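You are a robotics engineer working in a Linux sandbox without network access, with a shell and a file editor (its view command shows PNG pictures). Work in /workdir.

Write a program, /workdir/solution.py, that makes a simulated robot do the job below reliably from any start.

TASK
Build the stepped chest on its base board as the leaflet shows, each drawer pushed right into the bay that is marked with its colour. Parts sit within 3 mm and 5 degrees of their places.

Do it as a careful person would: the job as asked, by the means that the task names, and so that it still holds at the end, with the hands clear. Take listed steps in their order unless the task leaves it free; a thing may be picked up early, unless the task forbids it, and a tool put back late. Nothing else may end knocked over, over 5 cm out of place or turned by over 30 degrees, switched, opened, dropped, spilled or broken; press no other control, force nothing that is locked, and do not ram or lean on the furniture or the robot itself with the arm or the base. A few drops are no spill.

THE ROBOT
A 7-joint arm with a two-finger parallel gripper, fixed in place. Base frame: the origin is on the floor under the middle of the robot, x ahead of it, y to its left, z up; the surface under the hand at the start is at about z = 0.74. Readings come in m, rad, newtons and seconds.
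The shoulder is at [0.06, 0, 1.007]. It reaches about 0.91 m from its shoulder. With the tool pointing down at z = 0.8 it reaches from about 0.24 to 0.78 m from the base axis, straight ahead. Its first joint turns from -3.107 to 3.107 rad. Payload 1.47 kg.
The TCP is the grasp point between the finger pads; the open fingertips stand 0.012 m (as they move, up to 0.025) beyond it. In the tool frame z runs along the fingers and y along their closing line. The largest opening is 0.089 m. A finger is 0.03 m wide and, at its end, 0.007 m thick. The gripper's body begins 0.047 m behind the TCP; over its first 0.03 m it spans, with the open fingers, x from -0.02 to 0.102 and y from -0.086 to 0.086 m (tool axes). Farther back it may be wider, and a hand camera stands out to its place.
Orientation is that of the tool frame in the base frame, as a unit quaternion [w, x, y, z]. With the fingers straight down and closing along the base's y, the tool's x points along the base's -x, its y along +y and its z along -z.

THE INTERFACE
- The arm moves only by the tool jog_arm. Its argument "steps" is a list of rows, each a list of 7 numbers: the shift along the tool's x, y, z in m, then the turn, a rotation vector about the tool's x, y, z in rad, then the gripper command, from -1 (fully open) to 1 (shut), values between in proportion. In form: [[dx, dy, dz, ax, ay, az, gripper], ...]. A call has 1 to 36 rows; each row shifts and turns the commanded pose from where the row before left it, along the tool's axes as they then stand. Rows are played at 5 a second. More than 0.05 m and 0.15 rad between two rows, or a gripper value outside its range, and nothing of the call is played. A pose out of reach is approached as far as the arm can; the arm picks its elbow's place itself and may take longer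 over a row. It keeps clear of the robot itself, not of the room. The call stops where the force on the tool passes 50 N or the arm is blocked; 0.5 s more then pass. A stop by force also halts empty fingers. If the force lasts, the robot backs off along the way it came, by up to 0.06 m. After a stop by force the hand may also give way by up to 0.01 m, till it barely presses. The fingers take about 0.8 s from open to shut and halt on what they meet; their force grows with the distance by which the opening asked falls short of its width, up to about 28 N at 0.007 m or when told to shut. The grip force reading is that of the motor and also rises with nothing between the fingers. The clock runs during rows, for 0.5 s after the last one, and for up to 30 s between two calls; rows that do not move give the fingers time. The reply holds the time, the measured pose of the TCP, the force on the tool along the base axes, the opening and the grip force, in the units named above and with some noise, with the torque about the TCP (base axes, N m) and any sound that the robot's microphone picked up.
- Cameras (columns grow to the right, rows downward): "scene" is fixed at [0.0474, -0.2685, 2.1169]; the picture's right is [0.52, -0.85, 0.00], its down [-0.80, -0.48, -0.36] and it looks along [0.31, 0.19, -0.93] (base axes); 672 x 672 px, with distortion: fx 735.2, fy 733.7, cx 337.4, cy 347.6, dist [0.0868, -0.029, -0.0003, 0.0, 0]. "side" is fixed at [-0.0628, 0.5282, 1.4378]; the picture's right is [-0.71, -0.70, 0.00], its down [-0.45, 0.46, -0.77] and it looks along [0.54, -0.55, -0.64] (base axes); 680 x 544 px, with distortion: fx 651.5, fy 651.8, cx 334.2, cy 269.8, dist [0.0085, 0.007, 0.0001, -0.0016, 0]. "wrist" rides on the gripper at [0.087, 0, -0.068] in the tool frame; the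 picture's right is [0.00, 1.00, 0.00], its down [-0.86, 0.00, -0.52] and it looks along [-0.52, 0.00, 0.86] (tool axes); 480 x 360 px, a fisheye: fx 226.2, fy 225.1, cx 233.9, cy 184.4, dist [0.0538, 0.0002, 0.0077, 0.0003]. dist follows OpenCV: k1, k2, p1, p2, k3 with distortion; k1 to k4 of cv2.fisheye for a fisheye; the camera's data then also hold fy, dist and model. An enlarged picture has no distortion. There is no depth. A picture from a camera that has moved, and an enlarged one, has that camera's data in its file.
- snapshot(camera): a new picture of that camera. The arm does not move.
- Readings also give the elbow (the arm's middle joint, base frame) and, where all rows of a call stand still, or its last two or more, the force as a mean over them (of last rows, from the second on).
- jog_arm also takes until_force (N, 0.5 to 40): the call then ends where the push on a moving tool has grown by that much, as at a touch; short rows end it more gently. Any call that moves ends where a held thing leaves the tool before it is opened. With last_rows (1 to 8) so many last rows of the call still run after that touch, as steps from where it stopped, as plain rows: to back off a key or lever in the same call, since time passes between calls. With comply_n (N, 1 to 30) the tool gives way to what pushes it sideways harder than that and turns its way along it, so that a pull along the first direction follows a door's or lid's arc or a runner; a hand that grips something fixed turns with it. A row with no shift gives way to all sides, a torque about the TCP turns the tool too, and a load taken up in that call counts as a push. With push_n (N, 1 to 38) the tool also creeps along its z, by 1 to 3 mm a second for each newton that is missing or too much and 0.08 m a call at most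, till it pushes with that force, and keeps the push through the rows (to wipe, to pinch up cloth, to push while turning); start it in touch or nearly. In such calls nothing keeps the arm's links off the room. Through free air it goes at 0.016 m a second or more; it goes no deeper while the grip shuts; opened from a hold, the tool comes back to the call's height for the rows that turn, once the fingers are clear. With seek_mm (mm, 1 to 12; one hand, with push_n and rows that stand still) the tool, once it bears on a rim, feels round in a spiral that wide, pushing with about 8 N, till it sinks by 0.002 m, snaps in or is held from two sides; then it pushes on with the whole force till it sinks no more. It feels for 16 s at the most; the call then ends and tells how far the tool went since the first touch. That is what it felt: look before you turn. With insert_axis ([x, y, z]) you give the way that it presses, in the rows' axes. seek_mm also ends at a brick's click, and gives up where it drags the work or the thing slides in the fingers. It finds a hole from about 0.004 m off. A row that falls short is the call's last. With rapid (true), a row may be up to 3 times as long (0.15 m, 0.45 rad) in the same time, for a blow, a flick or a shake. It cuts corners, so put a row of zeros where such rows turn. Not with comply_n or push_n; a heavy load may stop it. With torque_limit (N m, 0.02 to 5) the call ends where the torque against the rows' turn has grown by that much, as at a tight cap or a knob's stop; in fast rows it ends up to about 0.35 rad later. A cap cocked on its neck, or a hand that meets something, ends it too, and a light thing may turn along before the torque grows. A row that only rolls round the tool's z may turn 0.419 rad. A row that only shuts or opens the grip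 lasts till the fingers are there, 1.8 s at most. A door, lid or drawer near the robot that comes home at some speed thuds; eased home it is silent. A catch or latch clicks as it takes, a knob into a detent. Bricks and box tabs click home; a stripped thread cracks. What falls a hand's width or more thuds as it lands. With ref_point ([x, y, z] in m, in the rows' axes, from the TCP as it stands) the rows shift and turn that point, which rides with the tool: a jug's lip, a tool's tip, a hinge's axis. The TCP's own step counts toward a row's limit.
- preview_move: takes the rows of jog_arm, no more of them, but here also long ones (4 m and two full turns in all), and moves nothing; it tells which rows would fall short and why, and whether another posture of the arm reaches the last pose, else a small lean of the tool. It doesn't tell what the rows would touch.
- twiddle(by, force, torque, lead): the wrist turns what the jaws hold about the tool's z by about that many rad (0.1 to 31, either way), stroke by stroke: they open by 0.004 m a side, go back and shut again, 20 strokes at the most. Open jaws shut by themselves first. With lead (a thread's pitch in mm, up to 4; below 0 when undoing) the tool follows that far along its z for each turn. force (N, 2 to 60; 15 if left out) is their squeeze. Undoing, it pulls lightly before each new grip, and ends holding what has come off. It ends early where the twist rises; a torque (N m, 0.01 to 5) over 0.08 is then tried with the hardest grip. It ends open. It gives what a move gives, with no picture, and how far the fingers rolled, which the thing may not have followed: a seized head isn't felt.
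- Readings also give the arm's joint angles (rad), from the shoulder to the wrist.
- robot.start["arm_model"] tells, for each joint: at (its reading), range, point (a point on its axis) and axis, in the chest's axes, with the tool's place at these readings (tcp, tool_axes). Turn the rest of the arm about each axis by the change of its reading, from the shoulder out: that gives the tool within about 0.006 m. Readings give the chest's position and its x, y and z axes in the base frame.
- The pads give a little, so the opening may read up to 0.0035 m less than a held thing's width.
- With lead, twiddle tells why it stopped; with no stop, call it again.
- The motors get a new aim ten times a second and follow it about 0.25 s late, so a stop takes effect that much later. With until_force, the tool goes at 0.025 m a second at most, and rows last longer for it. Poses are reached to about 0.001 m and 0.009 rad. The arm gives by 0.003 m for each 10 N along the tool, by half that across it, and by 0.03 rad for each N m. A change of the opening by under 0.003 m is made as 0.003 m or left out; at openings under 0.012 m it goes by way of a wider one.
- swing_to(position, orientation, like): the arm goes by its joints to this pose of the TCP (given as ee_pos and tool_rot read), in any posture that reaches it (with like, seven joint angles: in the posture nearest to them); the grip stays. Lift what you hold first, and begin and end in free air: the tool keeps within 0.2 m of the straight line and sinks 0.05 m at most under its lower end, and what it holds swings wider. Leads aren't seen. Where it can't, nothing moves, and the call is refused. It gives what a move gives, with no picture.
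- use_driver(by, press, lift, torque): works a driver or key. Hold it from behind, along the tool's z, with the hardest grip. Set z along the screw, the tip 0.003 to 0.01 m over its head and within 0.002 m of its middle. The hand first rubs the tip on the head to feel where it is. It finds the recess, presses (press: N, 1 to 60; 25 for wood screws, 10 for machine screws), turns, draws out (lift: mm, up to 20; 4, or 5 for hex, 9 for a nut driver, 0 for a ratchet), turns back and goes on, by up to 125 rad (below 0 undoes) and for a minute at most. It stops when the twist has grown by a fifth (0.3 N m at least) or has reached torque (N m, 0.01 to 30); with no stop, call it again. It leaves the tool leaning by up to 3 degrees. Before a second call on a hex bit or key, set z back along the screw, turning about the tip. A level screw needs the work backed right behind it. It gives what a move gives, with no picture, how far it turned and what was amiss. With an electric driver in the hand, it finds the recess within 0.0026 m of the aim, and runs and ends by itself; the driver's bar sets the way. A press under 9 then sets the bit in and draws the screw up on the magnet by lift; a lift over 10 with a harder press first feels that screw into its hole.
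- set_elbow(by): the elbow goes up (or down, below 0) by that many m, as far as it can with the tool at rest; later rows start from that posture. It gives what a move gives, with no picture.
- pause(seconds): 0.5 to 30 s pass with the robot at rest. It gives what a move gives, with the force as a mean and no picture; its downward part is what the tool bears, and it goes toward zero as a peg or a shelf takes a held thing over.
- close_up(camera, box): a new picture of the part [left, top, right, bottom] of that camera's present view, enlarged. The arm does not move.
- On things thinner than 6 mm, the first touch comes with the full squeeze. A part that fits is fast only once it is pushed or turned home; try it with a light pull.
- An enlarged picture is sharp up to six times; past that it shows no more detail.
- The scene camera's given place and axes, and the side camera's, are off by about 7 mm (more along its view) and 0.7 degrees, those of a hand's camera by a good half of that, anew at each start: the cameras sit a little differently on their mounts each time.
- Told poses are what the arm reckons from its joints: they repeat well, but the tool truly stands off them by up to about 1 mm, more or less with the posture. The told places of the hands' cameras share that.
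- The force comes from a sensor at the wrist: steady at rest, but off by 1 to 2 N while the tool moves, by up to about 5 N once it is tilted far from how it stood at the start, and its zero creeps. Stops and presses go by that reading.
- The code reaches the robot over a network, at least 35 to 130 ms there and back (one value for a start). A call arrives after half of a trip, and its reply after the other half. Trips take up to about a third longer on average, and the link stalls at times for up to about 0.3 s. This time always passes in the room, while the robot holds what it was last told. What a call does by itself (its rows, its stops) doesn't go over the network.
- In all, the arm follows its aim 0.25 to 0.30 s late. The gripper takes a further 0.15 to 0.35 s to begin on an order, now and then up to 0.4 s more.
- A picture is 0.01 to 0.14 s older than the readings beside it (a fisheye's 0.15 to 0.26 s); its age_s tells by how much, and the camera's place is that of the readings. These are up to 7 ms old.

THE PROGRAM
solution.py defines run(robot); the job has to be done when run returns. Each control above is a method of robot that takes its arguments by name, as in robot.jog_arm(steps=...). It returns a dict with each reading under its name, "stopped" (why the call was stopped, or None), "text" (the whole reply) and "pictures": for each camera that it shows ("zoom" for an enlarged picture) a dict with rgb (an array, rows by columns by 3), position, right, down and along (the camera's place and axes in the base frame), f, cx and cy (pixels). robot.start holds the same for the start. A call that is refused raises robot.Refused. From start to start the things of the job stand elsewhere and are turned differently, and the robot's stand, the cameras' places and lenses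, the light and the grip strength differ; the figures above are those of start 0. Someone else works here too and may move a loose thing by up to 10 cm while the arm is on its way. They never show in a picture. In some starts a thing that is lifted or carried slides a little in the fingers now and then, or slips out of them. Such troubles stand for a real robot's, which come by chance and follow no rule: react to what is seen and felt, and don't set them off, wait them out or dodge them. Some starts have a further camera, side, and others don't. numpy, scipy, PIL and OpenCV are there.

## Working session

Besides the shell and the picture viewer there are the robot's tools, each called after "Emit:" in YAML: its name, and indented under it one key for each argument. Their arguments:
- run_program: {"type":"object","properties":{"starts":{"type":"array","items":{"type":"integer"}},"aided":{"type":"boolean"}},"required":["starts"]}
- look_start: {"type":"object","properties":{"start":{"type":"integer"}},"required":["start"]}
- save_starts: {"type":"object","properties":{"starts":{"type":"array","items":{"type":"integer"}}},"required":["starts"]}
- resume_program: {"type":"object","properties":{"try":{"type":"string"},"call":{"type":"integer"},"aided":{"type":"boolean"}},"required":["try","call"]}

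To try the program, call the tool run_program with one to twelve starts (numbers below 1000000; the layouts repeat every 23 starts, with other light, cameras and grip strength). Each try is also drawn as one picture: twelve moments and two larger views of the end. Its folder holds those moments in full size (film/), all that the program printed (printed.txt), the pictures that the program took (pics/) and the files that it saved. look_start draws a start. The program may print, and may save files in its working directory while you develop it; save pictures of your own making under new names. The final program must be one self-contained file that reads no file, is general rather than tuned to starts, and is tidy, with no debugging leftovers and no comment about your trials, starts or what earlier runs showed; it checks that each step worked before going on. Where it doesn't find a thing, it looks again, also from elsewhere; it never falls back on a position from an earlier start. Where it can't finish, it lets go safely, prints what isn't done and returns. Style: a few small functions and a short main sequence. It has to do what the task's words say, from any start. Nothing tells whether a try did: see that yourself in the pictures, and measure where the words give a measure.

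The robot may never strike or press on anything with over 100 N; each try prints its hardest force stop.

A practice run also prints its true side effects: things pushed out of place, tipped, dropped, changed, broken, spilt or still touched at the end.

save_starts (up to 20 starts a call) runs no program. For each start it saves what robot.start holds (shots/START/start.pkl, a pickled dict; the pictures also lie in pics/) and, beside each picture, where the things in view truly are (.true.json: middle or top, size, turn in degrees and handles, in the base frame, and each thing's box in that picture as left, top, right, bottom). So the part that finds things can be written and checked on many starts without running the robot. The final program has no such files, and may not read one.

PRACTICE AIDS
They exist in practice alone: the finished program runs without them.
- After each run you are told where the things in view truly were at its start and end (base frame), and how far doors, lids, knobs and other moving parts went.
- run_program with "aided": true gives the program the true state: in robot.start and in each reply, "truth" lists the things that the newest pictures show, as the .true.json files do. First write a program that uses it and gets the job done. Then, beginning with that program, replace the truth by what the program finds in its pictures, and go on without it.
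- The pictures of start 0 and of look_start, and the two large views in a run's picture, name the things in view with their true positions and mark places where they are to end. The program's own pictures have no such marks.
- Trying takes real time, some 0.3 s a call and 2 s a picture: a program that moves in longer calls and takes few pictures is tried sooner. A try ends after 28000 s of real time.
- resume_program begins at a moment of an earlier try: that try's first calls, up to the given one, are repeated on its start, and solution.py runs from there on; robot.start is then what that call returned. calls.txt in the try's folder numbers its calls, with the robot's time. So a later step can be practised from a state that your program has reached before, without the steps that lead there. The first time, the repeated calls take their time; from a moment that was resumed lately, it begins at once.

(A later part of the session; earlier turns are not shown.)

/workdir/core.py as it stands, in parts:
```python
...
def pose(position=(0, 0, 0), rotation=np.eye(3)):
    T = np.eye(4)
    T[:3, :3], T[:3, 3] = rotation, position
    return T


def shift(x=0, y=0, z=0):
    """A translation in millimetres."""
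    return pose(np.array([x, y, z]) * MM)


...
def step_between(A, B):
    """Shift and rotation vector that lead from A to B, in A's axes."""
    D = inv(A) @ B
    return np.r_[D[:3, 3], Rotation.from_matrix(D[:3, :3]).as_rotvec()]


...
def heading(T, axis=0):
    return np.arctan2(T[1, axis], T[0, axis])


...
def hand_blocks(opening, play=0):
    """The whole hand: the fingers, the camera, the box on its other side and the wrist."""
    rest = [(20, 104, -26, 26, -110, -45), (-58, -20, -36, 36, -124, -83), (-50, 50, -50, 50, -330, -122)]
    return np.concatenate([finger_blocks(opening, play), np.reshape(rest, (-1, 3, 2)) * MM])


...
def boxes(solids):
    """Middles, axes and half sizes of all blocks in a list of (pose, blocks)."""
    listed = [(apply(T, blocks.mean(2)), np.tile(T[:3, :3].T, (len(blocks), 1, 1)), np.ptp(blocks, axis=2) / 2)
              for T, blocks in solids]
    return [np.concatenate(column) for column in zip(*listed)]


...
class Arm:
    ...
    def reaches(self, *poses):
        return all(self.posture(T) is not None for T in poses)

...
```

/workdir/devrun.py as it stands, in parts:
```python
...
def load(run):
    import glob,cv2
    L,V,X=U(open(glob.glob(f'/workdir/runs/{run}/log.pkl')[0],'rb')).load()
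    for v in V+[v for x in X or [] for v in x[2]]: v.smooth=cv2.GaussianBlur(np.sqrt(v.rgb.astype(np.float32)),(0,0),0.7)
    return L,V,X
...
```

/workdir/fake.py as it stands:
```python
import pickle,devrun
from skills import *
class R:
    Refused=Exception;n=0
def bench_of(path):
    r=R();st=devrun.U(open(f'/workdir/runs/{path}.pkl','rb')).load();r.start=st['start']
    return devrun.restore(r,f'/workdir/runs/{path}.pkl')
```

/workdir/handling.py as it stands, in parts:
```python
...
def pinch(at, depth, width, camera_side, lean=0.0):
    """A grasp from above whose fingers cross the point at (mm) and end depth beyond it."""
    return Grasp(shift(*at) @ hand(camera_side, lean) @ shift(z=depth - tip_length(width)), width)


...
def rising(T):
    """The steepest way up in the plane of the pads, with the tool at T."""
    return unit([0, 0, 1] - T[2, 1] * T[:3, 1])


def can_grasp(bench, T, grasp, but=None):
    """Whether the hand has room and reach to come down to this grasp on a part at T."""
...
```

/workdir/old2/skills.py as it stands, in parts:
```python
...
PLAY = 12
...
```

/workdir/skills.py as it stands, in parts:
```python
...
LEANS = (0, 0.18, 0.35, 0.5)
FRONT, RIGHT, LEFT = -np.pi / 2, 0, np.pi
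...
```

```bash
cd /workdir; cat devrun.py; cat lg.py; cat ed.py; cat build.py; for s in 8 2; do echo == $s; cat runs/027_start$s/dbg.txt | cut -c1-260; done
```

```text
"""development hooks: logs every fit with its pictures"""
import sys,pickle,copy,traceback,time
sys.path.insert(0,'/workdir')
import numpy as np
import core,vision
np.set_printoptions(suppress=True,precision=1,linewidth=200)
LOG=[];VIEWS=[];EXTRA=[]
_refine=vision.refine
def refine(views,shape,T,*a,**k):
    o=_refine(views,shape,T,*a,**k)
    if len(views)<=2 or 'examine' in [f.name for f in traceback.extract_stack(limit=3)]:
        ids=[]
        for v in views:
            if not any(v is w for w in VIEWS): VIEWS.append(v)
            ids.append([v is w for w in VIEWS].index(True))
        LOG.append(dict(who=sys._getframe(1).f_code.co_name,ids=ids,shape=shape,T0=T,T=o[0],sup=o[1],a=a,k=k))
    return o
vision.refine=refine
def bare(v):
    w=copy.copy(v);w.smooth=None;w.eye=copy.copy(v.eye);w.eye.arm=None;w.eye.lens=None;return w
def dump():
    P(open('log.pkl','wb')).dump((LOG,[bare(v) for v in VIEWS],[(n,p,[bare(v) for v in vs],s) for n,p,vs,s in EXTRA]))
def load(run):
    import glob,cv2
    L,V,X=U(open(glob.glob(f'/workdir/runs/{run}/log.pkl')[0],'rb')).load()
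    for v in V+[v for x in X or [] for v in x[2]]: v.smooth=cv2.GaussianBlur(np.sqrt(v.rgb.astype(np.float32)),(0,0),0.7)
    return L,V,X
class Counting:
    def __init__(s,robot,n=0):
        global CALLS;CALLS=open('trace.txt','w');s.__dict__.update(r=robot,n=n,start=robot.start,Refused=robot.Refused)
    def __getattr__(s,k):
        f=getattr(s.r,k)
        def g(*a,**kw):
            s.n+=1;r=f(*a,**kw)
            if 'ee_pos' in r and k!='close_up':
                who=[x.name for x in traceback.extract_stack()[-7:-1] if x.name not in('<genexpr>','move','go','g')][-3:]
                CALLS.write(f"{s.n} {k} {'/'.join(who)} p{(np.array(r['ee_pos'])*1e3).round(1)} q{' '.join(f'{x:.2f}' for x in r['joint angles'])} w{r['grip_width']*1e3:.1f} F{np.round(r['force'],1)} {r['stopped'] or ''} {r.get('sound','') or ''}\n");CALLS.flush()
            elif k=='preview_move' and 'fall short' in r['text']: CALLS.write(f"{s.n} {r['text'][:200]}\n")
            return r
        return g
def shapes():
    v=vision
    return [v.BASE,*v.UPRIGHTS.values(),*v.PANELS.values(),v.CREST,v.NARROW_TOP,v.WIDE_TOP,v.SHELF,v.DRAWER,v.UPRIGHT_RACK,v.PANEL_RACK,v.TABLE,v.LEAFLET,v.UNDERLAY,v.TOP_RAILS,v.SHELF_RAILS]
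class P(pickle.Pickler):
    def persistent_id(s,o):
        for i,x in enumerate(shapes()):
            if o is x: return i
class U(pickle.Unpickler):
    def persistent_load(s,i): return shapes()[i]
def save(bench,tag):
    import skills
    a=bench.arm
    st=dict(error=bench.eye.error,grip=a.grip,aim=a.aim,holding=a.holding,wanted=[skills.PLAN.index(p) for p in bench.wanted],start=dict(a.robot.start),
        extra={k:v for k,v in bench.__dict__.items() if k not in('arm','eye','wanted')})
    st['start']['pictures']={'wrist':st['start']['pictures']['wrist']}
    P(open(f'cp{tag}.pkl','wb')).dump(st)
def restore(robot,path):
    import skills
    st=U(open(path,'rb')).load();now=robot.start;robot.start=st['start']
    b=skills.Bench.__new__(skills.Bench);b.arm=core.Arm(robot);b.eye=core.Eye(b.arm)
    b.arm.read(now,False);b.arm.aim=st['aim'];b.arm.grip=st['grip'];b.arm.holding=st['holding'];b.eye.error=st['error']
    b.wanted=[skills.PLAN[i] for i in st['wanted']]
    b.failed=[];b.__dict__.update(st['extra']);return b
def drops(bench,table):
    """practice only: opens the fingers part of the way through a carry; table = {part index: share} or a probability"""
    import handling
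    rng=np.random.default_rng(int(abs(bench.chest[0,3])*1e7))
    if not isinstance(table,dict): table={k:rng.uniform(0,1) for k in range(20) if rng.uniform()<table}
    arm=bench.arm;go=arm.go
    def dropping(*path,**kw):
        k=len(bench.built)
        if sys._getframe(1).f_code.co_name=='carry' and k in table:
            go(*path[:1+int(table.pop(k)*(len(path)-1))],rest=0)
            arm.set_opening(arm.opening+10);arm.set_opening(0)
            raise core.Trouble('DROPPED')
        return go(*path,**kw)
    arm.go=dropping
# python3 lg.py run cols size sel  : overlays of logged fits
import sys,devrun
from t_surv import *
L,V,X=devrun.load(sys.argv[1])
ids=sorted({i for l in L for i in l['ids']})
sel=eval('ids'+sys.argv[4]) if sys.argv[4][0]=='[' and ':' in sys.argv[4] else eval(sys.argv[4])
ims=[];size=int(sys.argv[3])
for i in sel:
    ls=[l for l in L if i in l['ids']];v=V[i];z=size/480
    im=cv2.resize(v.rgb,None,fx=z,fy=z,interpolation=cv2.INTER_CUBIC)
    if len(sys.argv)<6:
      for l in [l for k,l in enumerate(ls) if l['who']!='fitted' or k==0][-3:]:
        bl=l['k'].get('blockers',l['a'][2] if len(l['a'])>2 else ())
        pts,px,run,_=edge_points(v,l['shape'],l['T'],bl)
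        for p in (px+.5)*z-.5: cv2.circle(im,tuple((p*16).astype(int)),12,(0,255,255),-1,cv2.LINE_AA,4)
    for l in [l for k,l in enumerate(ls) if l['who']!='fitted' or k==0][-3:]: print(i,l['who'],round(l['sup'],2),step_between(l['T0'],l['T'])*1e3,'at',l['T'][:3,3]*1e3)
    cv2.putText(im,str(i),(3,18),0,.6,(255,255,0),2);ims.append(im)
montage(ims,int(sys.argv[2]),'m0.png')
def sub(f,a,b):
    s=open('/workdir/'+f).read();assert s.count(a)==1,(f,a,s.count(a));open('/workdir/'+f,'w').write(s.replace(a,b))
def func(f,name,text):
    """replace a top-level function or a method"""
    import re
    s=open('/workdir/'+f).read()
    m=re.search(r'^( *)def '+name+r'\(.*?(?=\n+^(?! {%s}| *$))'%'5',s,re.S|re.M) if False else None
    lines=s.split('\n');i=[k for k,l in enumerate(lines) if l.lstrip().startswith('def '+name+'(')];assert len(i)==1,(name,i);i=i[0]
    ind=len(lines[i])-len(lines[i].lstrip());j=i+1
    while j<len(lines) and (not lines[j].strip() or len(lines[j])-len(lines[j].lstrip())>ind): j+=1
    while not lines[j-1].strip(): j-=1
    open('/workdir/'+f,'w').write('\n'.join(lines[:i]+text.strip('\n').split('\n')+lines[j:]))
"""concatenates the modules into final.py"""
import re
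head,body=[],[]
for m in 'core vision hunt bench handling skills'.split():
    for l in open(f'/workdir/{m}.py').read().split('\n'):
        if l.endswith('# DEBUG') or re.match(r'from \w+ import \*',l): continue
        (head if re.match(r'(from|import) |"""Builds',l) else body).append(l)
doc=head.pop(0)
std=sorted(l for l in head if l.split()[1] in('collections','contextlib','itertools'))
rest=sorted((l for l in head if l not in std),key=lambda l:(l.startswith('from'),l))
t='\n'.join([doc,*std,'',*rest,*body]).rstrip()+'\n'
t=re.sub(r'\n{4,}','\n\n\n',t)
open('/workdir/final.py','w').write(t);compile(t,'final','exec');print(len(t.split('\n')),'lines')
== 8
  rack 0.91 0.95 0.87 0.93  rack 0.94 0.93 0.58 0.86  lacks [] spots 28
cp0@46
tall end  0.91 c13h0 held 0.91 ok 0.94 0.6 cp1@69 v16
tall inne 0.84 c15h0 held 0.94 ok 0.86 0.8 cp2@89 v20
medium up 0.84 c21h40 held 0.87 ok 0.87 0.9 cp3@110 v24
short upr 0.78 c20h20 held 0.97 ok 0.92 0.7 cp4@136 v28
tall back 0.81 c19h60 held 0.95 left 127.2 [ 0. -0.  1.] held 0.97 left 127.5 [0. 0. 1.] held 0.93 left 127.2 [0. 0. 1.] held 0.91 ok 0.99 2.4 cp5@200 v38
medium ba 0.82 c16h0 held 0.96 ok 0.96 0.9 cp6@222 v42
short bac 0.81 c17h0 held 0.71 SLID 0.94 [ 0.7 -0.3 -1.6 -0.4 -4.2 -0.3] ok 0.93 0.9 cp7@242 v46
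narrow to 1.00 c19h80 held 0.57 SLID 0.69 [  0.4  -1.2   2.  -68.1   0.3   2.4] ok 0.75 1.9 cp8@273 v50
narrow to 1.00 c25h20 held 0.80 SLID 0.90 [  0.4  -0.7   0.  -14.4  -0.1   3.6] ok 1.00 0.6 cp9@300 v54
wide top  1.00 c24h0 held 0.99 ok 0.99 1.2 cp10@324 v58
shelf boa 1.00 c16h0 held 0.91 push 0.2 ok 1.00 0.1 cp11@351 v62
shelf boa 0.95 
!! shelf board: it slipped out of the fingers @360 w38.5 [-207.  -90.   43.] hunt0 0.98 exam 0.90 0.91 0.91 0.90 0.90 0.90 [-197.  -46.    6.] [-0.0, 0.01, -1.0] shelf boa 0.82 c14h0 held 0.78 SLID 0.95 [ 0.2  0.3 -0.1 10.2  1.  -2. ] push -0.3 ok 1.00 0.3 cp1
shelf boa 0.95 c23h0 held 0.99 push -0.1 ok 0.92 0.5 cp13@451 v76
left bay  0.91 c14h0 held 0.91 push -0.8 ok 0.77 0.2 [ 4. 14. 34.] cp14@476 v80
left bay  0.91 c22h20 held 0.66 SLID 0.91 [ -0.2   0.5   0.2 -58.7   1.7  -2.5] push 0.3 ok 0.92 0.4 [ 3. 14. 36.] cp15@505 v84

  restage w47 lean 0.00 0.00 to [ -20. -170.    0.] [-0.  0.  1.] @505 left bay  0.96 c27h20long held 0.93 exam 0.95 0.37 0.59 0.45 0.94 0.94 [ -21. -170.    1.] [-0.0, 0.01, 1.0] 
!! left bay drawer: the arm did not arrive (out of reach) @551 w58.7 [ -17. -197.   96.] 
  restage w47 lean 0.00 0.01 to [  20. -170.    0.] [-0.  0.  1.] @569 left bay  0.98 c5h0 held 0.68 exam 0.89 0.43 0.78 0.48 0.90 0.90 [  20. -170.    1.] [-0.01, 0.0, 1.0] left bay  0.91 c12h0 held 0.91 push 0.9 ok 0.91 0.4 [ 2. 16. 38.] cp16@631 v102
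middle ba 0.84 c18h0 held 0.95 push -0.8 ok 0.96 0.4 [23.  6. 29.] cp17@656 v106
middle ba 0.92 c26h0 held 0.95 push 0.8 ok 0.99 0.3 [24.  6. 32.] cp18@685 v110
right bay 0.92 c15h0 held 0.91 SLID 1.00 [-0.3 -0.2 -0.6  5.7  1.2 -0.1] push -0.8 ok 0.97 0.5 [49. 42. 11.] cp19@718 v114
TROUBLE it lies where the hand cannot get at it
cpx@ 718
cpu 80
== 2
  rack 0.95 0.93 0.82 0.86  rack 0.82 0.92 0.83 0.83  lacks [] spots 30
cp0@46
tall end  0.83 c11h0 held 0.90 ok 0.90 1.4 cp1@66 v16
tall inne 0.72 c12h0 held 0.78 ok 0.86 1.1 cp2@86 v20
medium up 0.83 c20h40 held 0.83 ok 0.83 0.6 cp3@108 v24
short upr 0.71 c18h20 held 0.52 SLID 0.74 [ 0.2 -1.5 -7.1 -3.9 -0.8  1.4] left 16.4 [-0.  0.  1.] held 0.72 SLID 0.92 [ 0.1  0.9 -3.1 -8.8 -1.   1.6] ok 0.90 1.5 cp4@136 v30
tall back 0.72 c24h60 held 0.70 SLID 0.89 [ 1.7  0.3 -4.3  0.4 -6.  -0.1] ok 0.83 0.4 cp5@162 v34
medium ba 0.80 c21h0 held 0.89 ok 0.93 0.9 cp6@186 v38
short bac 0.80 c22h0 held 0.92 ok 0.64 0.5 cp7@206 v42
narrow to 0.98 c19h80 held 0.95 ok 1.00 0.5 cp8@234 v46
narrow to 1.00 c27h20 held 0.93 ok 0.99 0.6 cp9@261 v50
wide top  0.99 c25h0 held 0.99 ok 0.99 1.1 cp10@281 v54
shelf boa 0.90 c21h0 held 0.98 push 0.4 ok 1.00 0.1 cp11@307 v58
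shelf boa 0.90 c18h0 held 1.00 push -0.2 ok 1.00 0.1 cp12@336 v62
shelf boa 0.90 
!! shelf board: it slipped out of the fingers @345 w40.7 [-309.  -83.   44.] hunt0 0.81 exam 0.93 0.96 0.96 0.93 0.93 0.93 [-328.  -42.    5.] [-0.01, -0.01, -1.0] shelf boa 0.81 c21h0 held 0.90 SLID 1.00 [-0.1 -0.7 -0.4 -5.1 -1.3  1.6] push -1.0 ok 1.00 0.3 c
left bay  0.85 c22h20 held 0.96 push -0.6 ok 0.69 0.6 [ 4. 15. 33.] cp14@431 v76

!! left bay drawer: the arm cannot rise @432 w59.3 [-56. -93. 180.] 
!! left bay drawer: the arm cannot rise @440 w58.9 [-56. -94. 189.] 
  restage w47 lean 0.00 0.00 to [-180.  -90.    0.] [-0.  0.  1.] @447 
!! left bay drawer: the arm cannot rise @448 w58.9 [-56. -94. 189.] 
  restage w47 lean 0.00 0.00 to [-180.  -90.    0.] [-0.  0.  1.] @455 
!! left bay drawer: the arm cannot rise @456 w58.9 [-56. -94. 189.] 
  restage w47 lean 0.00 0.00 to [-180.  -90.    0.] [-0.  0.  1.] @463 
!! left bay drawer: the arm cannot rise @464 w58.9 [-56. -94. 189.] 
  restage w47 lean 0.00 0.00 to [-180.  -90.    0.] [-0.  0.  1.] @471 
!! left bay drawer: the arm cannot rise @472 w58.9 [-56. -94. 189.] 
  restage w47 lean 0.00 0.00 to [-180.  -90.    0.] [-0.  0.  1.] @479 
!! left bay drawer: the arm cannot rise @480 w58.9 [-56. -94. 189.] 
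  restage w47 lean 0.00 0.00 to [-180.  -90.    0.] [-0.  0.  1.] @487 
!! left bay drawer: the arm cannot rise @488 w58.9 [-56. -94. 189.] 
  restage w47 lean 0.00 0.00 to [-180.  -90.    0.] [-0.  0.  1.] @495 
!! left bay drawer: the arm cannot rise @496 w58.9 [-56. -94. 189.] 
  restage w47 lean 0.00 0.00 to [-180.  -90.    0.] [-0.  0.  1.] @503 
!! left bay drawer: the arm cannot rise @504 w58.9 [-56. -94. 189.] 
  restage w47 lean 0.00 0.00 to [-180.  -90.    0.] [-0.  0.  1.] @511 
!! left bay drawer: the arm cannot rise @512 w58.9 [-56. -94. 189.] 
  restage w47 lean 0.00 0.00 to [-180.  -90.    0.] [-0.  0.  1.] @519 
!! left bay drawer: the arm cannot rise @520 w58.9 [-56. -94. 189.] TROUBLE it could not be fitted
cpx@ 520
cpu 81
```

```bash
cd /workdir; echo == 2; awk '$1>=424 && $1<=441' runs/027_start2/trace.txt | cut -c1-260; echo == 8; awk '$1>=243 && $1<=300' runs/027_start8/trace.txt | cut -c1-200; python3 lg.py 027_start8 3 480 '[47,48,49,52,53,57]'
```

```text
== 2
424 jog_arm fit_drawer/let_go/set_opening p[430.3 127.1 795.2] q1.98 0.50 -1.45 2.64 1.05 0.42 2.77 w55.1 F[0.1 0.  0. ]  
425 jog_arm fit_drawer/let_go/glide p[390.5 127.6 795.1] q2.25 0.52 -1.62 2.76 1.09 0.42 2.81 w55.1 F[ 0.  -0.2 -0.2]  
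426 jog_arm fit_drawer/push_home/dropping p[389.8 127.7 806.7] q2.33 0.57 -1.70 2.77 1.07 0.47 2.83 w55.1 F[ 0.4 -0.1 -0.4]  
427 jog_arm fit_drawer/push_home/set_opening p[389.8 127.7 806.7] q2.33 0.57 -1.70 2.77 1.07 0.47 2.83 w20.1 F[ 0.3 -0.1 -0.1]  
428 jog_arm fit/fit_drawer/push_home p[451.9 128.3 807.3] q1.93 0.52 -1.45 2.58 0.99 0.45 2.80 w20.1 F[-0.5 -0.1 -0.5]  
429 jog_arm fit_drawer/push_home/dropping p[421.2 126.4 807.3] q2.13 0.52 -1.59 2.68 1.02 0.44 2.81 w20.1 F[ 0.2 -0.2 -0.1]  
430 jog_arm fit_drawer/push_home/set_opening p[421.5 125.9 807.4] q2.13 0.51 -1.59 2.68 1.02 0.44 2.80 w69.9 F[ 0.3 -0.1 -0.3]  
432 jog_arm take/grip/travel p[421.3 125.7 938.3] q2.50 0.59 -2.22 2.49 0.53 0.96 3.06 w59.3 F[-0.2 -0.2 -0.2]  
433 jog_arm fit/back_off/set_opening p[421.3 125.6 938.2] q2.50 0.59 -2.22 2.49 0.53 0.96 3.06 w67.3 F[ 0.  -0.2 -0.3]  
434 jog_arm run/fit/back_off p[421.6 125.7 939.2] q2.50 0.60 -2.22 2.49 0.53 0.96 3.06 w67.3 F[ 0.3 -0.1 -0.1]  
435 jog_arm hunt/look_around/travel p[421.3 126.  943. ] q2.50 0.60 -2.23 2.48 0.53 0.98 3.06 w88.9 F[ 0.  -0.2 -0.1]  
436 jog_arm hunt/look_around/travel p[421.2 125.8 946. ] q2.50 0.61 -2.23 2.48 0.53 0.99 3.06 w88.9 F[-0.1 -0.1 -0.4]  
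437 jog_arm hunt/look_around/travel p[421.2 125.5 947. ] q2.50 0.61 -2.24 2.48 0.53 0.99 3.06 w88.9 F[ 0.  -0.1 -0.1]  
438 jog_arm hunt/look_around/travel p[421.2 125.6 946.9] q2.50 0.61 -2.23 2.48 0.53 0.99 3.06 w88.9 F[ 0.  -0.1 -0.2]  
439 jog_arm hunt/look_around/travel p[421.2 125.6 946.9] q2.50 0.61 -2.23 2.48 0.53 0.99 3.06 w88.9 F[ 0.  -0.1 -0.1]  
440 jog_arm take/grip/travel p[421.2 125.6 946.9] q2.50 0.61 -2.23 2.48 0.53 0.99 3.06 w58.9 F[ 0.3  0.1 -0.2]  
441 jog_arm fit/back_off/set_opening p[421.2 125.6 946.9] q2.50 0.61 -2.23 2.48 0.53 0.99 3.06 w66.9 F[ 0.1 -0.1 -0.1]  
== 8
243 jog_arm take/grip/travel p[ 552.4 -186.8 1070.5] q0.13 0.19 -0.56 1.54 0.10 1.44 1.14 w69.5 F[ 0.1 -0.1  0.2]  
244 swing_to grip/travel/swing p[ 389.8  -13.8 1069.9] q0.99 -0.74 -0.70 2.19 -0.45 1.57 -2.51 w69.5 F[-0.2  0.1  0.1]  
245 jog_arm grip/travel/dropping p[382.4 -12.7 919.1] q0.94 -0.73 -0.89 2.58 -0.60 1.15 -2.47 w69.5 F[0.1 0.  0. ]  
246 jog_arm grip/travel/dropping p[377.2 -12.  828.8] q1.01 -0.54 -1.12 2.72 -0.69 0.80 -2.47 w69.5 F[ 0.1 -0.3  0.2]  
248 jog_arm take/grip/dropping p[377.6 -12.4 808.1] q1.08 -0.47 -1.22 2.74 -0.71 0.71 -2.46 w69.5 F[-0.1 -0.3  0.2]  
249 jog_arm fit_narrow_top/take/grip p[377.7 -11.9 778.3] q1.25 -0.34 -1.41 2.76 -0.67 0.54 -2.49 w69.5 F[-0.3  0.   0.2]  
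250 jog_arm take/grip/set_opening p[377.6 -11.9 778.5] q1.25 -0.34 -1.41 2.76 -0.67 0.55 -2.49 w58.3 F[0.  0.  0.2]  
251 jog_arm take/grip/dropping p[377.5 -11.7 803.4] q1.10 -0.45 -1.24 2.74 -0.70 0.68 -2.46 w58.3 F[ 0.1 -0.2  0. ]  
253 jog_arm insert/carry/dropping p[ 578.2 -206.3  840.8] q1.82 -0.87 -1.94 1.78 -0.89 1.15 -2.98 w58.3 F[ 0.1 -0.3 -0.1]  
256 jog_arm fit_narrow_top/insert/dropping p[ 577.7 -191.5  839. ] q1.76 -0.84 -1.91 1.88 -0.92 1.04 -2.92 w58.3 F[ 0.1 -0.4 -0.4]  
257 jog_arm fit_narrow_top/insert/settle p[ 578.1 -191.6  830.9] q1.77 -0.86 -1.93 1.88 -0.93 1.03 -2.92 w58.3 F[ 0.   0.1 -0.1]  
258 jog_arm insert/settle/dropping p[ 578.9 -192.3  830.8] q1.77 -0.86 -1.93 1.88 -0.93 1.03 -2.92 w58.3 F[-0.2 -0.2 -0.2]  
259 jog_arm insert/settle/dropping p[ 577.7 -192.8  831. ] q1.77 -0.86 -1.93 1.88 -0.93 1.03 -2.92 w58.3 F[ 0.  -0.2  0. ]  
260 jog_arm insert/settle/dropping p[ 578.2 -191.6  830.6] q1.77 -0.86 -1.93 1.88 -0.93 1.03 -2.92 w58.3 F[-0.3  0.  -0.1]  
261 jog_arm insert/settle/dropping p[ 578.2 -191.6  830.7] q1.77 -0.86 -1.93 1.88 -0.93 1.03 -2.92 w58.3 F[-0.3 -0.3 -0.5]  
262 jog_arm insert/settle/dropping p[ 578.4 -193.1  830.7] q1.77 -0.86 -1.93 1.88 -0.94 1.03 -2.92 w58.3 F[ 0.1 -0.1 -0.2]  
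263 jog_arm insert/settle/dropping p[ 578.3 -191.7  830.6] q1.78 -0.85 -1.93 1.88 -0.94 1.04 -2.92 w58.3 F[-0.1 -0.4 -0.2]  
264 jog_arm fit_narrow_top/insert/glide p[ 578.6 -191.9  824.4] q1.79 -0.87 -1.94 1.88 -0.95 1.03 -2.91 w58.3 F[ 0.3 -0.3  2.2]  
265 jog_arm fit_narrow_top/insert/glide p[ 578.4 -191.7  822.8] q1.79 -0.87 -1.95 1.88 -0.95 1.03 -2.91 w58.3 F[ 0.6 -0.4  2. ]  
266 jog_arm fit_narrow_top/let_go/set_opening p[ 577.9 -191.9  822.4] q1.78 -0.87 -1.94 1.88 -0.95 1.03 -2.91 w67.0 F[ 0.2 -0.1  0.1]  
267 jog_arm fit_narrow_top/let_go/glide p[ 577.3 -192.   842.7] q1.76 -0.85 -1.90 1.87 -0.92 1.06 -2.93 w67.0 F[-0.3  0.   0.2]  
268 jog_arm fit/fit_narrow_top/dropping p[ 598.1 -194.6  839.4] q1.89 -0.90 -1.96 1.72 -0.90 1.17 -2.95 w67.0 F[ 0.  -0.1  0. ]  
269 jog_arm fit/fit_narrow_top/set_opening p[ 598.2 -194.2  839.9] q1.89 -0.90 -1.96 1.72 -0.90 1.17 -2.95 w23.8 F[-0.1  0.2  0.2]  
270 jog_arm fit/fit_narrow_top/dropping p[ 598.4 -194.8  817.8] q1.90 -0.93 -1.99 1.73 -0.94 1.13 -2.93 w23.8 F[-0.1  0.   0.2]  
271 jog_arm run/fit/fit_narrow_top p[ 577.2 -194.2  818.4] q1.83 -0.88 -1.97 1.82 -0.92 1.09 -2.93 w23.8 F[ 0.1  0.2 -0.1]  
272 jog_arm fit/fit_narrow_top/dropping p[ 581.2 -195.   862.7] q1.81 -0.84 -1.90 1.78 -0.86 1.18 -2.96 w23.8 F[ 0.  -0.2  0.2]  
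274 jog_arm take/grip/travel p[ 573.  -195.5 1068.4] q1.81 -0.73 -1.62 1.39 -0.73 1.67 -3.05 w69.8 F[-0.5 -0.8 -0.2]  
275 swing_to grip/travel/swing p[ 395.7   77.1 1069.9] q0.77 -0.51 -0.42 2.18 -0.20 1.44 -2.50 w69.8 F[-0.3 -0.2 -0.2]  
276 jog_arm grip/travel/dropping p[395.2  77.9 920.4] q0.76 -0.42 -0.50 2.54 -0.24 0.99 -2.51 w69.8 F[-0.6 -0.1  0.3]  
277 jog_arm grip/travel/dropping p[395.1  77.9 828.2] q0.79 -0.20 -0.58 2.67 -0.18 0.64 -2.57 w69.8 F[-0.1  0.1  0.3]  
279 jog_arm take/grip/dropping p[394.6  78.7 808.2] q0.80 -0.13 -0.59 2.69 -0.14 0.56 -2.61 w69.8 F[-0.6 -0.4  0.6]  
280 jog_arm fit_narrow_top/take/grip p[394.9  78.8 777.8] q0.83 -0.01 -0.60 2.70 -0.01 0.45 -2.70 w69.8 F[-0.1 -0.4  0.6]  
281 jog_arm take/grip/set_opening p[394.9  78.8 778. ] q0.83 -0.01 -0.60 2.70 -0.01 0.45 -2.70 w58.3 F[-0.1 -0.4  0.5]  
282 jog_arm take/grip/dropping p[394.5  78.5 802.9] q0.80 -0.11 -0.59 2.69 -0.12 0.54 -2.62 w58.3 F[-0.1 -0.1 -0.2]  
284 jog_arm insert/carry/dropping p[ 576.3 -149.1  882.9] q1.82 -0.75 -1.86 1.85 -0.79 1.17 -2.90 w58.3 F[-0.4 -0.4  0. ]  
287 jog_arm fit_narrow_top/insert/dropping p[ 576.7 -134.6  879.6] q1.82 -0.75 -1.85 1.88 -0.80 1.15 -2.87 w58.3 F[-0.1 -0.5 -0.1]  
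288 jog_arm fit_narrow_top/insert/settle p[ 577.3 -134.5  872.2] q1.83 -0.76 -1.86 1.88 -0.81 1.13 -2.86 w58.3 F[-0.3 -0.2 -0.1]  
289 jog_arm insert/settle/dropping p[ 576.8 -135.2  872.3] q1.83 -0.76 -1.86 1.88 -0.81 1.13 -2.87 w58.3 F[-0.4  0.  -0.2]  
290 jog_arm insert/settle/dropping p[ 577.6 -135.5  872.3] q1.83 -0.76 -1.86 1.88 -0.81 1.13 -2.87 w58.3 F[-0.4 -0.1 -0.2]  
291 jog_arm fit_narrow_top/insert/glide p[ 577.5 -135.   866.8] q1.84 -0.77 -1.87 1.88 -0.82 1.13 -2.86 w58.3 F[ 0.  -0.3  0.8]  
292 jog_arm fit_narrow_top/insert/glide p[ 577.5 -135.1  866.5] q1.84 -0.77 -1.87 1.88 -0.82 1.13 -2.86 w58.3 F[ 0.3 -0.5  2.4]  
293 jog_arm fit_narrow_top/let_go/set_opening p[ 577.4 -135.   865.5] q1.83 -0.77 -1.87 1.89 -0.83 1.12 -2.85 w67.0 F[ 0.  -0.5 -0.2]  
294 jog_arm fit_narrow_top/let_go/glide p[ 577.8 -135.2  885.8] q1.82 -0.75 -1.83 1.87 -0.80 1.16 -2.87 w67.0 F[-0.7 -0.4 -0.3]  
295 jog_arm fit/fit_narrow_top/dropping p[ 598.9 -136.2  883.7] q1.93 -0.80 -1.89 1.75 -0.81 1.22 -2.88 w67.0 F[-0.3 -0.5  0. ]  
296 jog_arm fit/fit_narrow_top/set_opening p[ 598.5 -136.1  883.7] q1.92 -0.79 -1.89 1.76 -0.81 1.22 -2.88 w23.8 F[-0.4 -0.1  0.3]  
297 jog_arm fit/fit_narrow_top/dropping p[ 598.3 -137.3  862.7] q1.94 -0.81 -1.93 1.78 -0.83 1.17 -2.88 w23.8 F[-0.1 -0.4  0.3]  
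298 jog_arm run/fit/fit_narrow_top p[ 576.7 -138.1  863.1] q1.85 -0.78 -1.89 1.87 -0.82 1.14 -2.87 w23.8 F[ 0.2 -0.2 -0.1]  
299 jog_arm fit/fit_narrow_top/dropping p[ 581.3 -138.2  908.2] q1.83 -0.74 -1.82 1.80 -0.76 1.24 -2.90 w23.8 F[ 0.  -0.3  0.2]  
47 fitted 0.57 [ 0.6 -0.1  0.  -0.3  0.   2.7] at [ 528.  -207.3  821.8]
48 measure_guides 0.81 [-0.3  0.3  0.4 -0.3 -0.3 -0.4] at [ 515.2 -158.1  758.2]
48 measure_guides 0.0 [0. 0. 0. 0. 0. 0.] at [ 514.9 -215.3  757.7]
49 check 0.75 [ 0.8 -0.9  0.9 -0.5 -1.9  8.8] at [ 514.  -193.2  796.6]
52 measure_guides 0.87 [-0.5  0.3  0.3  0.  -1.2  0.9] at [ 515.2 -100.9  758.1]
52 measure_guides 0.0 [0. 0. 0. 0. 0. 0.] at [ 514.9 -158.3  757.7]
53 check 1.0 [-0.2  0.3 -0.2  2.1  7.   4.2] at [ 515.2 -135.2  839.6]
57 check 0.99 [-0.5  1.1  0.1 -1.   1.   0.4] at [516.  -72.3 883.8]
```

View /workdir/m0.png

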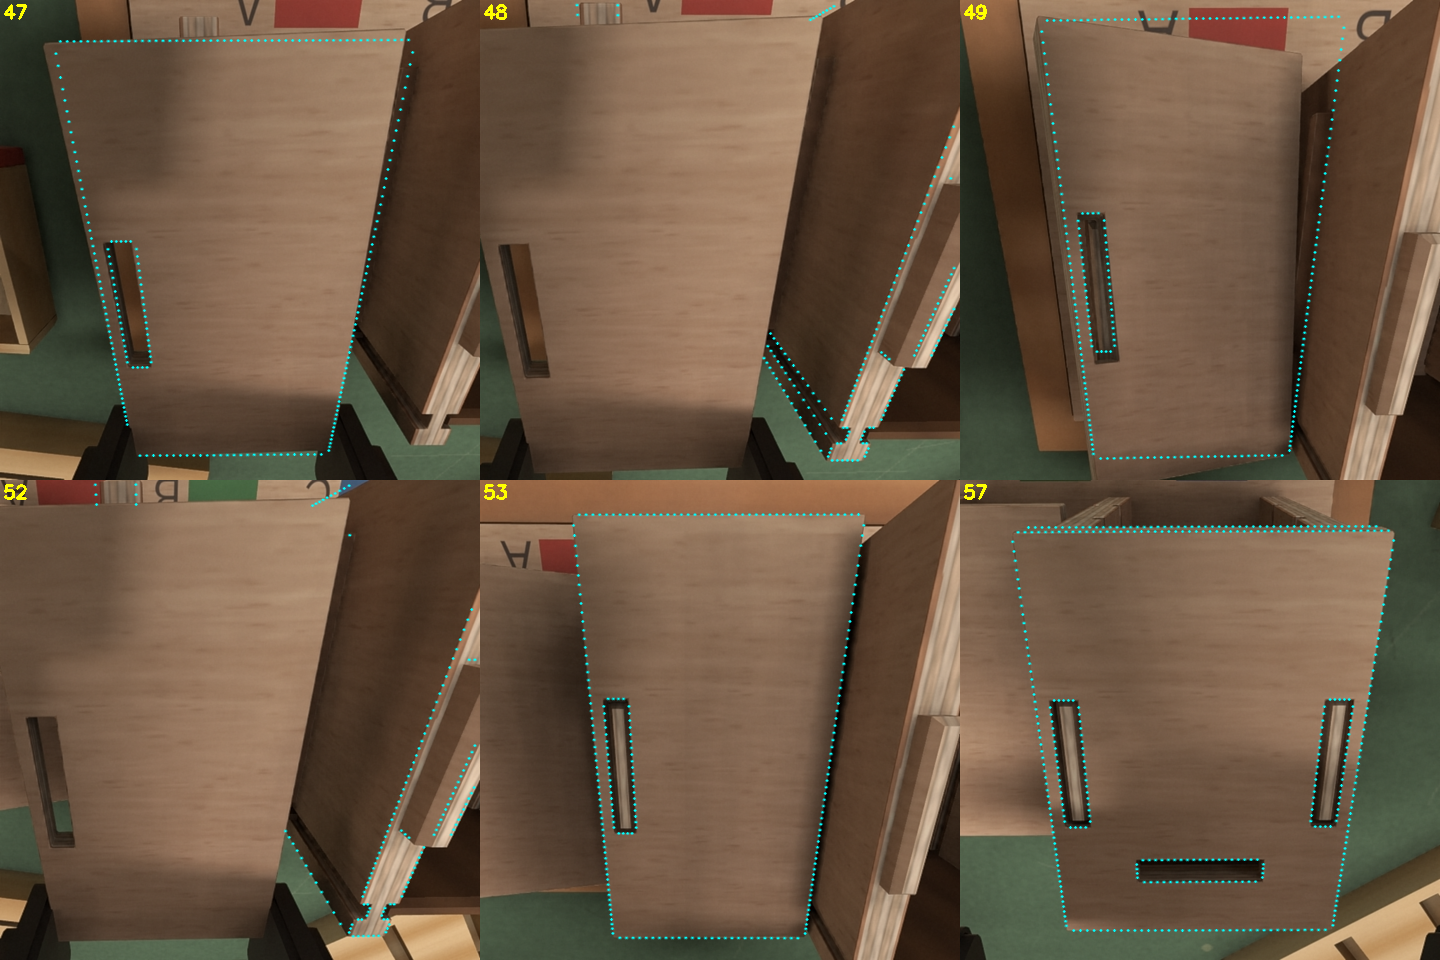

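```bash
cd /workdir; awk '$1>=546 && $1<=552' runs/027_start8/trace.txt | cut -c1-250; awk '$1>=560 && $1<=566' runs/027_start6/trace.txt | cut -c1-250; cat > t26.py <<'E'
from fake import *
for run in ['027_start7/cpx','027_start5/cpx','027_start6/cpx','027_start8/cpx']:
    b=bench_of(run);th=b.stock[0];print(run,th.name,th.pose[:3,3],heading(th.pose),th.pose[2,:3]*1e3)
    rack=[f for f in b.fixtures if f.shape is PANEL_RACK][0];print(step_between(rack.pose,th.pose)*1e3)
    for lean in LEANS:
      for side in (RIGHT,LEFT):
        g=pinch((0,0,23),13,6,side,lean);P=th.pose@g.pose;bl=hand_blocks(6,PLAY)
        gs=[(t.name,round(gap(boxes([(P,bl)]),boxes([(t.pose,t.shape.blocks)])),1)) for t in b.fixtures+b.built]
        above=shift(*rising(P)*50)@P
        print(lean,side,[x for x in gs if x[1]<5],b.arm.reaches(P),b.arm.reaches(above),can_grasp(b,th.pose,g,th))
E
python3 t26.py
```

```text
546 swing_to look_around/travel/swing p[ 364.2 -127.7 1070.2] q-1.72 -0.94 0.81 2.16 0.63 1.71 2.37 w54.7 F[-0.7 -0.2  0.3]  
547 jog_arm look_around/travel/dropping p[ 364.7 -126.7 1069.1] q-1.72 -0.95 0.81 2.17 0.63 1.71 2.38 w54.7 F[-0.5 -0.1  0.3]  
549 swing_to grip/travel/swing p[ 362.9 -131.8 1070. ] q-1.67 -0.89 0.79 2.17 0.59 1.67 2.10 w54.7 F[-0.6 -0.2  0.3]  
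550 jog_arm grip/travel/dropping p[ 331.2 -119.   919.5] q-1.47 -1.09 0.87 2.73 0.91 1.31 1.95 w58.7 F[-0.1 -0.3 -0.3]  
551 jog_arm grip/travel/dropping p[ 317.6 -113.   853.8] q-1.38 -1.06 1.00 2.92 1.15 1.11 1.86 w58.7 F[-0.4 -0.2 -0.5]  
552 jog_arm fit/back_off/set_opening p[ 317.6 -113.1  853.9] q-1.38 -1.07 1.00 2.92 1.15 1.11 1.86 w67.0 F[-0.5 -0.2 -0.2]  
560 swing_to look_around/travel/swing p[ 388.5   31.3 1069.8] q1.45 -0.97 -0.81 2.16 -0.65 1.73 -2.43 w54.8 F[ 0.5 -0.3  0. ]  
561 jog_arm look_around/travel/dropping p[ 388.5   31.2 1069.9] q1.45 -0.97 -0.81 2.17 -0.65 1.72 -2.42 w54.8 F[ 0.  -0.6  0.1]  
563 swing_to grip/travel/swing p[ 388.4   33.7 1069.5] q-1.15 -0.89 0.79 2.18 0.59 1.66 2.63 w54.8 F[-0.2  0.2 -0.2]  
564 jog_arm grip/travel/dropping p[370.1  31.5 920.7] q-1.12 -1.30 1.00 2.68 1.05 1.45 2.40 w58.8 F[-0.1 -0.4  0.1]  
565 jog_arm grip/travel/dropping p[363.9  30.1 860.7] q-1.06 -1.41 1.19 2.83 1.31 1.37 2.35 w58.8 F[ 0.4 -0.4 -0.3]  
566 jog_arm fit/back_off/set_opening p[363.9  30.1 860.8] q-1.06 -1.40 1.19 2.83 1.31 1.37 2.35 w66.8 F[ 0.  -0.5 -0.1]  
027_start7/cpx crest strip [ 0.6 -0.5  0.8] -1.6400375895746624 [   2.5   -3.3 1000. ]
[105.3   0.   22.1  -3.4  -2.4  -3.1]
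0 0 [('holder', np.float64(4.0))] False False False
0 3.141592653589793 [('holder', np.float64(4.0))] False False False
0.18 0 [('holder', np.float64(1.6))] False False False
0.18 3.141592653589793 [('holder', np.float64(1.6))] False False False
0.35 0 [('holder', np.float64(-0.3))] False False False
0.35 3.141592653589793 [('holder', np.float64(-0.3))] False False False
0.5 0 [('holder', np.float64(-1.5))] False False False
0.5 3.141592653589793 [('holder', np.float64(-1.6))] True True False
027_start5/cpx crest strip [ 0.6 -0.5  0.8] -1.563002357638916 [   2.8   -2.1 1000. ]
[105.2   0.1  22.1  -2.1  -2.7  -0.9]
0 0 [('holder', np.float64(4.0))] False False False
0 3.141592653589793 [('holder', np.float64(4.0))] False False False
0.18 0 [('holder', np.float64(1.6))] False False False
0.18 3.141592653589793 [('holder', np.float64(1.6))] False False False
0.35 0 [('holder', np.float64(-0.3))] False False False
0.35 3.141592653589793 [('holder', np.float64(-0.3))] True True False
0.5 0 [('holder', np.float64(-1.5))] False False False
0.5 3.141592653589793 [('holder', np.float64(-1.6))] True True False
027_start6/cpx crest strip [ 0.6 -0.5  0.8] -1.6368519559889394 [   1.5    0.1 1000. ]
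[105.1  -0.   22.    0.1  -1.5   2.4]
0 0 [('holder', np.float64(4.0))] False False False
0 3.141592653589793 [('holder', np.float64(4.0))] False False False
0.18 0 [('holder', np.float64(1.6))] False False False
0.18 3.141592653589793 [('holder', np.float64(1.6))] True False False
0.35 0 [('holder', np.float64(-0.3))] False False False
0.35 3.141592653589793 [('holder', np.float64(-0.3))] True True False
0.5 0 [('holder', np.float64(-1.5))] False False False
0.5 3.141592653589793 [('holder', np.float64(-1.6))] True True False
027_start8/cpx crest strip [ 0.6 -0.5  0.8] -1.74378607235777 [   0.9   -3.3 1000. ]
[105.3   0.   22.2  -3.4  -0.9  -0.5]
0 0 [('holder', np.float64(4.2))] False False False
0 3.141592653589793 [('holder', np.float64(4.2))] False False False
0.18 0 [('holder', np.float64(1.7))] False False False
0.18 3.141592653589793 [('holder', np.float64(1.7))] True False False
0.35 0 [('holder', np.float64(-0.2))] False False False
0.35 3.141592653589793 [('holder', np.float64(-0.2))] True True False
0.5 0 [('holder', np.float64(-1.4))] False False False
0.5 3.141592653589793 [('holder', np.float64(-1.4))] True True False
```

```bash
cd /workdir; for s in 0 5 6 7; do echo == $s; cat runs/027_start$s/dbg.txt | sed -e 's/ cp[0-9]*@[0-9]* v[0-9]*//' | cut -c1-330 | grep -E '!!|left [0-9]|SLID|restage|room|crest'; done
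```

```text
== 0
tall back 0.78 c21h60 held 0.60 SLID 0.97 [-1.   0.5  0.9  1.2  7.   1.9] ok 0.86 1.8
shelf boa 0.95 c22h0 held 0.82 SLID 0.91 [-0.1  0.   0.5  6.1 -1.6  1.3] left 21.7 [ 0. -0. -0.] held 0.77 SLID 0.95 [ 0.  -0.1  0.8 25.2 -2.1  1.3] push 0.9 ok 0.97 0.1
left bay  0.95 c23h20 held 0.81 SLID 0.92 [ 0.4  2.   0.2 15.5  1.5 -2.5] push -0.5 ok 0.76 0.6 [ 4. 14. 34.]
left bay  0.79 c18h0 held 0.85 SLID 0.98 [ 0.3  1.1 -0.1  6.3  0.5  1.9] push 0.9 ok 0.99 0.7 [ 2. 15. 36.]
!! middle bay drawer: it slipped out of the fingers @477 w5.3 [356. -30.  65.] hunt0 0.97 exam 0.91 0.43 0.62 0.45 0.91 0.91 [395.  14.   1.] [0.0, 0.0, 1.0] middle ba 0.89 c24h20 held 0.70 SLID 0.96 [  0.4  -0.7   0.3 -43.1   0.2  -0.8] push -0.4 ok 0.81 0.4 [22.  6. 30.]
middle ba 0.82 c19h20 held 0.90 SLID 0.99 [ 0.5  0.9  0.1  3.5 -1.1 -1.8] push 0.3 ok 1.00 0.3 [24.  7. 32.]
  restage w47 lean 0.00 0.00 to [ 100. -170.    0.] [-0.  0.  1.] @566 right bay 0.95 c18h0 held 0.63 exam 0.95 0.39 0.66 0.47 0.95 0.94 [ 100. -169.    0.] [-0.0, 0.01, 1.0] right bay 0.88 c6h0 held 0.91 push 0.1 ok 0.99 1.0 [51. 44. 13.]
crest str 0.77 c32h0 held 0.83 ok 0.81 1.7
== 5
!! tall end upright: it slipped out of the fingers @54 w0.0 [-272.  147.  166.] hunt0 0.72 exam 0.75 0.66 0.72 0.92 0.57 0.76 [-274.  148.   61.] [-0.01, 0.0, 1.0] tall end  0.85 c15h0 held 0.51 SLID 0.69 [   0.1  -16.7   -6.7 -146.8    0.    -1.6] left 21.4 [-0.  0.  0.] held 0.57 SLID 0.68 [  0.1  17.5  -2.7 136.2  -0.4  -0.7]
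!! tall end upright: it did not go in @144 w8.9 [-86.  -2. 168.] c16h0 held 0.70 left 5.9 exam 0.65 0.55 0.53 0.58 0.54 0.62 [-274.  148.   62.] [0.0, -0.01, 1.0] tall end  0.69 c14h0 held 0.67 SLID 0.90 [  0.2  15.1   1.4 109.2  -0.7   1.6] ok 0.96 0.9
short upr 0.94 c23h20 held 0.85 left 2.5 ok 0.92 0.7
medium ba 0.86 c21h0 held 0.95 left 4.4 ok 1.00 0.3
shelf boa 0.95 c25h0 held 1.00 left 59.6 [-0. -0. -1.] held 0.74 SLID 1.00 [  0.1  -0.1  -0.9 -27.6   0.5  -0.2] push 0.6 ok 0.98 0.1
!! left bay drawer: it is not where it was @503 w59.1 [ 430. -128.   66.] gone left bay drawer hunt1 0.86 exam 0.97 0.51 0.81 0.50 0.96 0.97 [ 377. -187.    0.] [-0.0, 0.01, 1.0] left bay  0.99 
!! left bay drawer: it slipped out of the fingers @544 w36.0 [ 409. -178.   46.] hunt2 0.98 exam 0.94 0.42 0.76 0.46 0.94 0.94 [ 379. -186.   -0.] [-0.0, 0.01, 1.0] left bay  1.00 c25h20 held 0.89 push -0.4 ok 0.73 0.4 [ 4. 15. 33.]
left bay  0.91 c22h20 held 0.70 SLID 0.97 [  0.1   0.6  -0.  -34.3   0.7   0.4] push 0.3 ok 0.94 0.5 [ 3. 15. 35.]
== 6
!! tall inner upright: it slipped out of the fingers @75 w0.0 [-256.  103.  168.] hunt0 0.91 exam 0.88 0.62 0.51 0.49 0.88 0.89 [-254.  103.   61.] [-0.0, -0.0, 1.0] tall inne 0.77 c19h20 held 0.82 ok 0.75 1.1
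!! short upright: it slipped out of the fingers @162 w0.0 [-72. 113. 100.] hunt1 0.94 exam 0.96 0.71 0.71 0.85 0.96 0.96 [-113.  111.   11.] [0.0, -0.0, 1.0] 
  restage w9 lean 0.00 0.01 to [-356.  100.   17.] [-0.  0.  1.] @195 short upr 0.81 c15h0 held 0.81 exam 0.86 0.66 0.61 0.74 0.86 0.69 [-355.  100.   17.] [0.01, -0.0, 1.0] short upr 0.81 c29h40 held 0.76 SLID 0.93 [-0.3  0.2 -0.5 -1.4 -1.1  0.9] ok 0.80 1.0
left bay  0.91 c21h20 held 0.81 SLID 0.93 [-0.2  1.6 -0.4 19.1  1.2  0.2] push -0.6 ok 0.81 0.5 [ 2. 16. 35.]
  restage w47 lean 0.00 0.00 to [ -60. -170.    0.] [-0.  0.  1.] @527 left bay  1.00 c18h0 held 0.84 SLID 0.94 [ 0.2  0.8 -0.5 12.   0.1 -0.8] exam 0.93 0.40 0.68 0.46 0.93 0.93 [ -61. -171.    0.] [0.0, 0.01, 1.0] 
!! left bay drawer: the arm did not arrive (out of reach) @565 w58.8 [ -60. -200.  102.] 
  restage w47 lean 0.00 0.01 to [-100. -170.    0.] [-0.  0.  1.] @583 left bay  0.96 c4h0 held 0.95 exam 0.94 0.37 0.65 0.45 0.94 0.94 [-101. -171.    1.] [0.0, 0.0, 1.0] left bay  0.90 c10h0 held 0.90 push 0.5 ok 0.99 0.5 [ 3. 18. 40.]
== 7
medium up 0.90 c24h40 held 0.83 SLID 0.92 [-0.   0.8 -0.5 -0.9  1.5  0.3] ok 0.88 1.6
short upr 0.94 c23h20 held 0.70 SLID 0.98 [-0.   1.9 -4.7  1.7  0.1  0.3] ok 0.95 0.9
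tall back 0.78 carry high held 0.86 left 6.5 ok 0.75 0.6
!! shelf board: it slipped out of the fingers @367 w39.6 [-275.  -67.   43.] hunt0 0.88 exam 0.84 0.92 0.92 0.84 0.85 0.84 [-320.  -15.   -2.] [-0.01, -0.35, 0.94] 
  restage w53 lean 0.01 0.35 to [-286.   40.    5.] [-0.  0.  1.] @400 shelf boa 0.99 c24h0long held 0.79 room -1.3 exam 0.90 0.80 0.80 0.90 0.90 0.90 [-286.   40.    5.] [-0.0, 0.01, 1.0] shelf boa 0.82 c21h0 held 0.99 push -0.4 ok 0.95 0.5
```

```bash
cd /workdir; grep -n 'tall end' runs/027_start5/dbg.txt | cut -c1-900; python3 - <<'E'
import devrun
from skills import *
L,V,X=devrun.load('027_start5')
print([(l['ids'][0],l['who']) for k,l in enumerate(L) if len(l['ids'])==1 and l['ids'][0]<50 and l['ids'][0]>11 and (k==0 or L[k-1]['ids']!=l['ids'])])
import pickle
s=pickle.load(open('shots/0/start.pkl','rb'));print(np.round(s['arm_model']['range'],2).tolist(),s['arm_model']['axis'][6],s['arm_model']['tool_axes'])
E
```

```text
3:tall end  0.77 
4:!! tall end upright: it slipped out of the fingers @54 w0.0 [-272.  147.  166.] hunt0 0.72 exam 0.75 0.66 0.72 0.92 0.57 0.76 [-274.  148.   61.] [-0.01, 0.0, 1.0] tall end  0.85 c15h0 held 0.51 SLID 0.69 [   0.1  -16.7   -6.7 -146.8    0.    -1.6] left 21.4 [-0.  0.  0.] held 0.57 SLID 0.68 [  0.1  17.5  -2.7 136.2  -0.4  -0.7] left 13.2 [-0. -0.  0.] held 0.70 SLID 0.79 [  0.  -12.7   2.8 -98.2   0.   -0.9] left 18.3 [-1.  0.  1.] held 0.74 left 18.8 [-1.  0.  0.] held 0.76 left 18.9 [-0. -0. -0.] held 0.75 left 19.0 [-0.  0.  1.] 
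5:!! tall end upright: it did not go in @144 w8.9 [-86.  -2. 168.] c16h0 held 0.70 left 5.9 exam 0.65 0.55 0.53 0.58 0.54 0.62 [-274.  148.   62.] [0.0, -0.01, 1.0] tall end  0.69 c14h0 held 0.67 SLID 0.90 [  0.2  15.1   1.4 109.2  -0.7   1.6] ok 0.96 0.9 cp1@192 v42
[(12, '<genexpr>'), (18, '<genexpr>'), (19, 'fitted'), (20, 'measure_guides'), (21, 'fitted'), (22, 'measure_guides'), (23, 'fitted'), (24, 'measure_guides'), (25, 'fitted'), (26, 'measure_guides'), (27, 'fitted'), (28, 'measure_guides'), (29, 'fitted'), (30, 'measure_guides'), (31, 'fitted'), (32, 'measure_guides'), (38, '<genexpr>'), (39, 'fitted'), (40, 'measure_guides'), (41, 'check'), (42, '<genexpr>'), (43, 'fitted'), (44, 'measure_guides'), (45, 'check'), (46, '<genexpr>'), (47, 'fitted'), (48, 'measure_guides'), (49, 'check')]
[[-3.05, 3.05], [-2.02, 2.06], [-3.05, 3.05], [-0.05, 3.16], [-3.05, 3.05], [-1.66, 3.11], [-3.05, 3.05]] [-0.0007, 0.0004, -1.0] [[-1.0, 0.0013, 0.0007], [0.0013, 1.0, 0.0004], [-0.0007, 0.0004, -1.0]]
```

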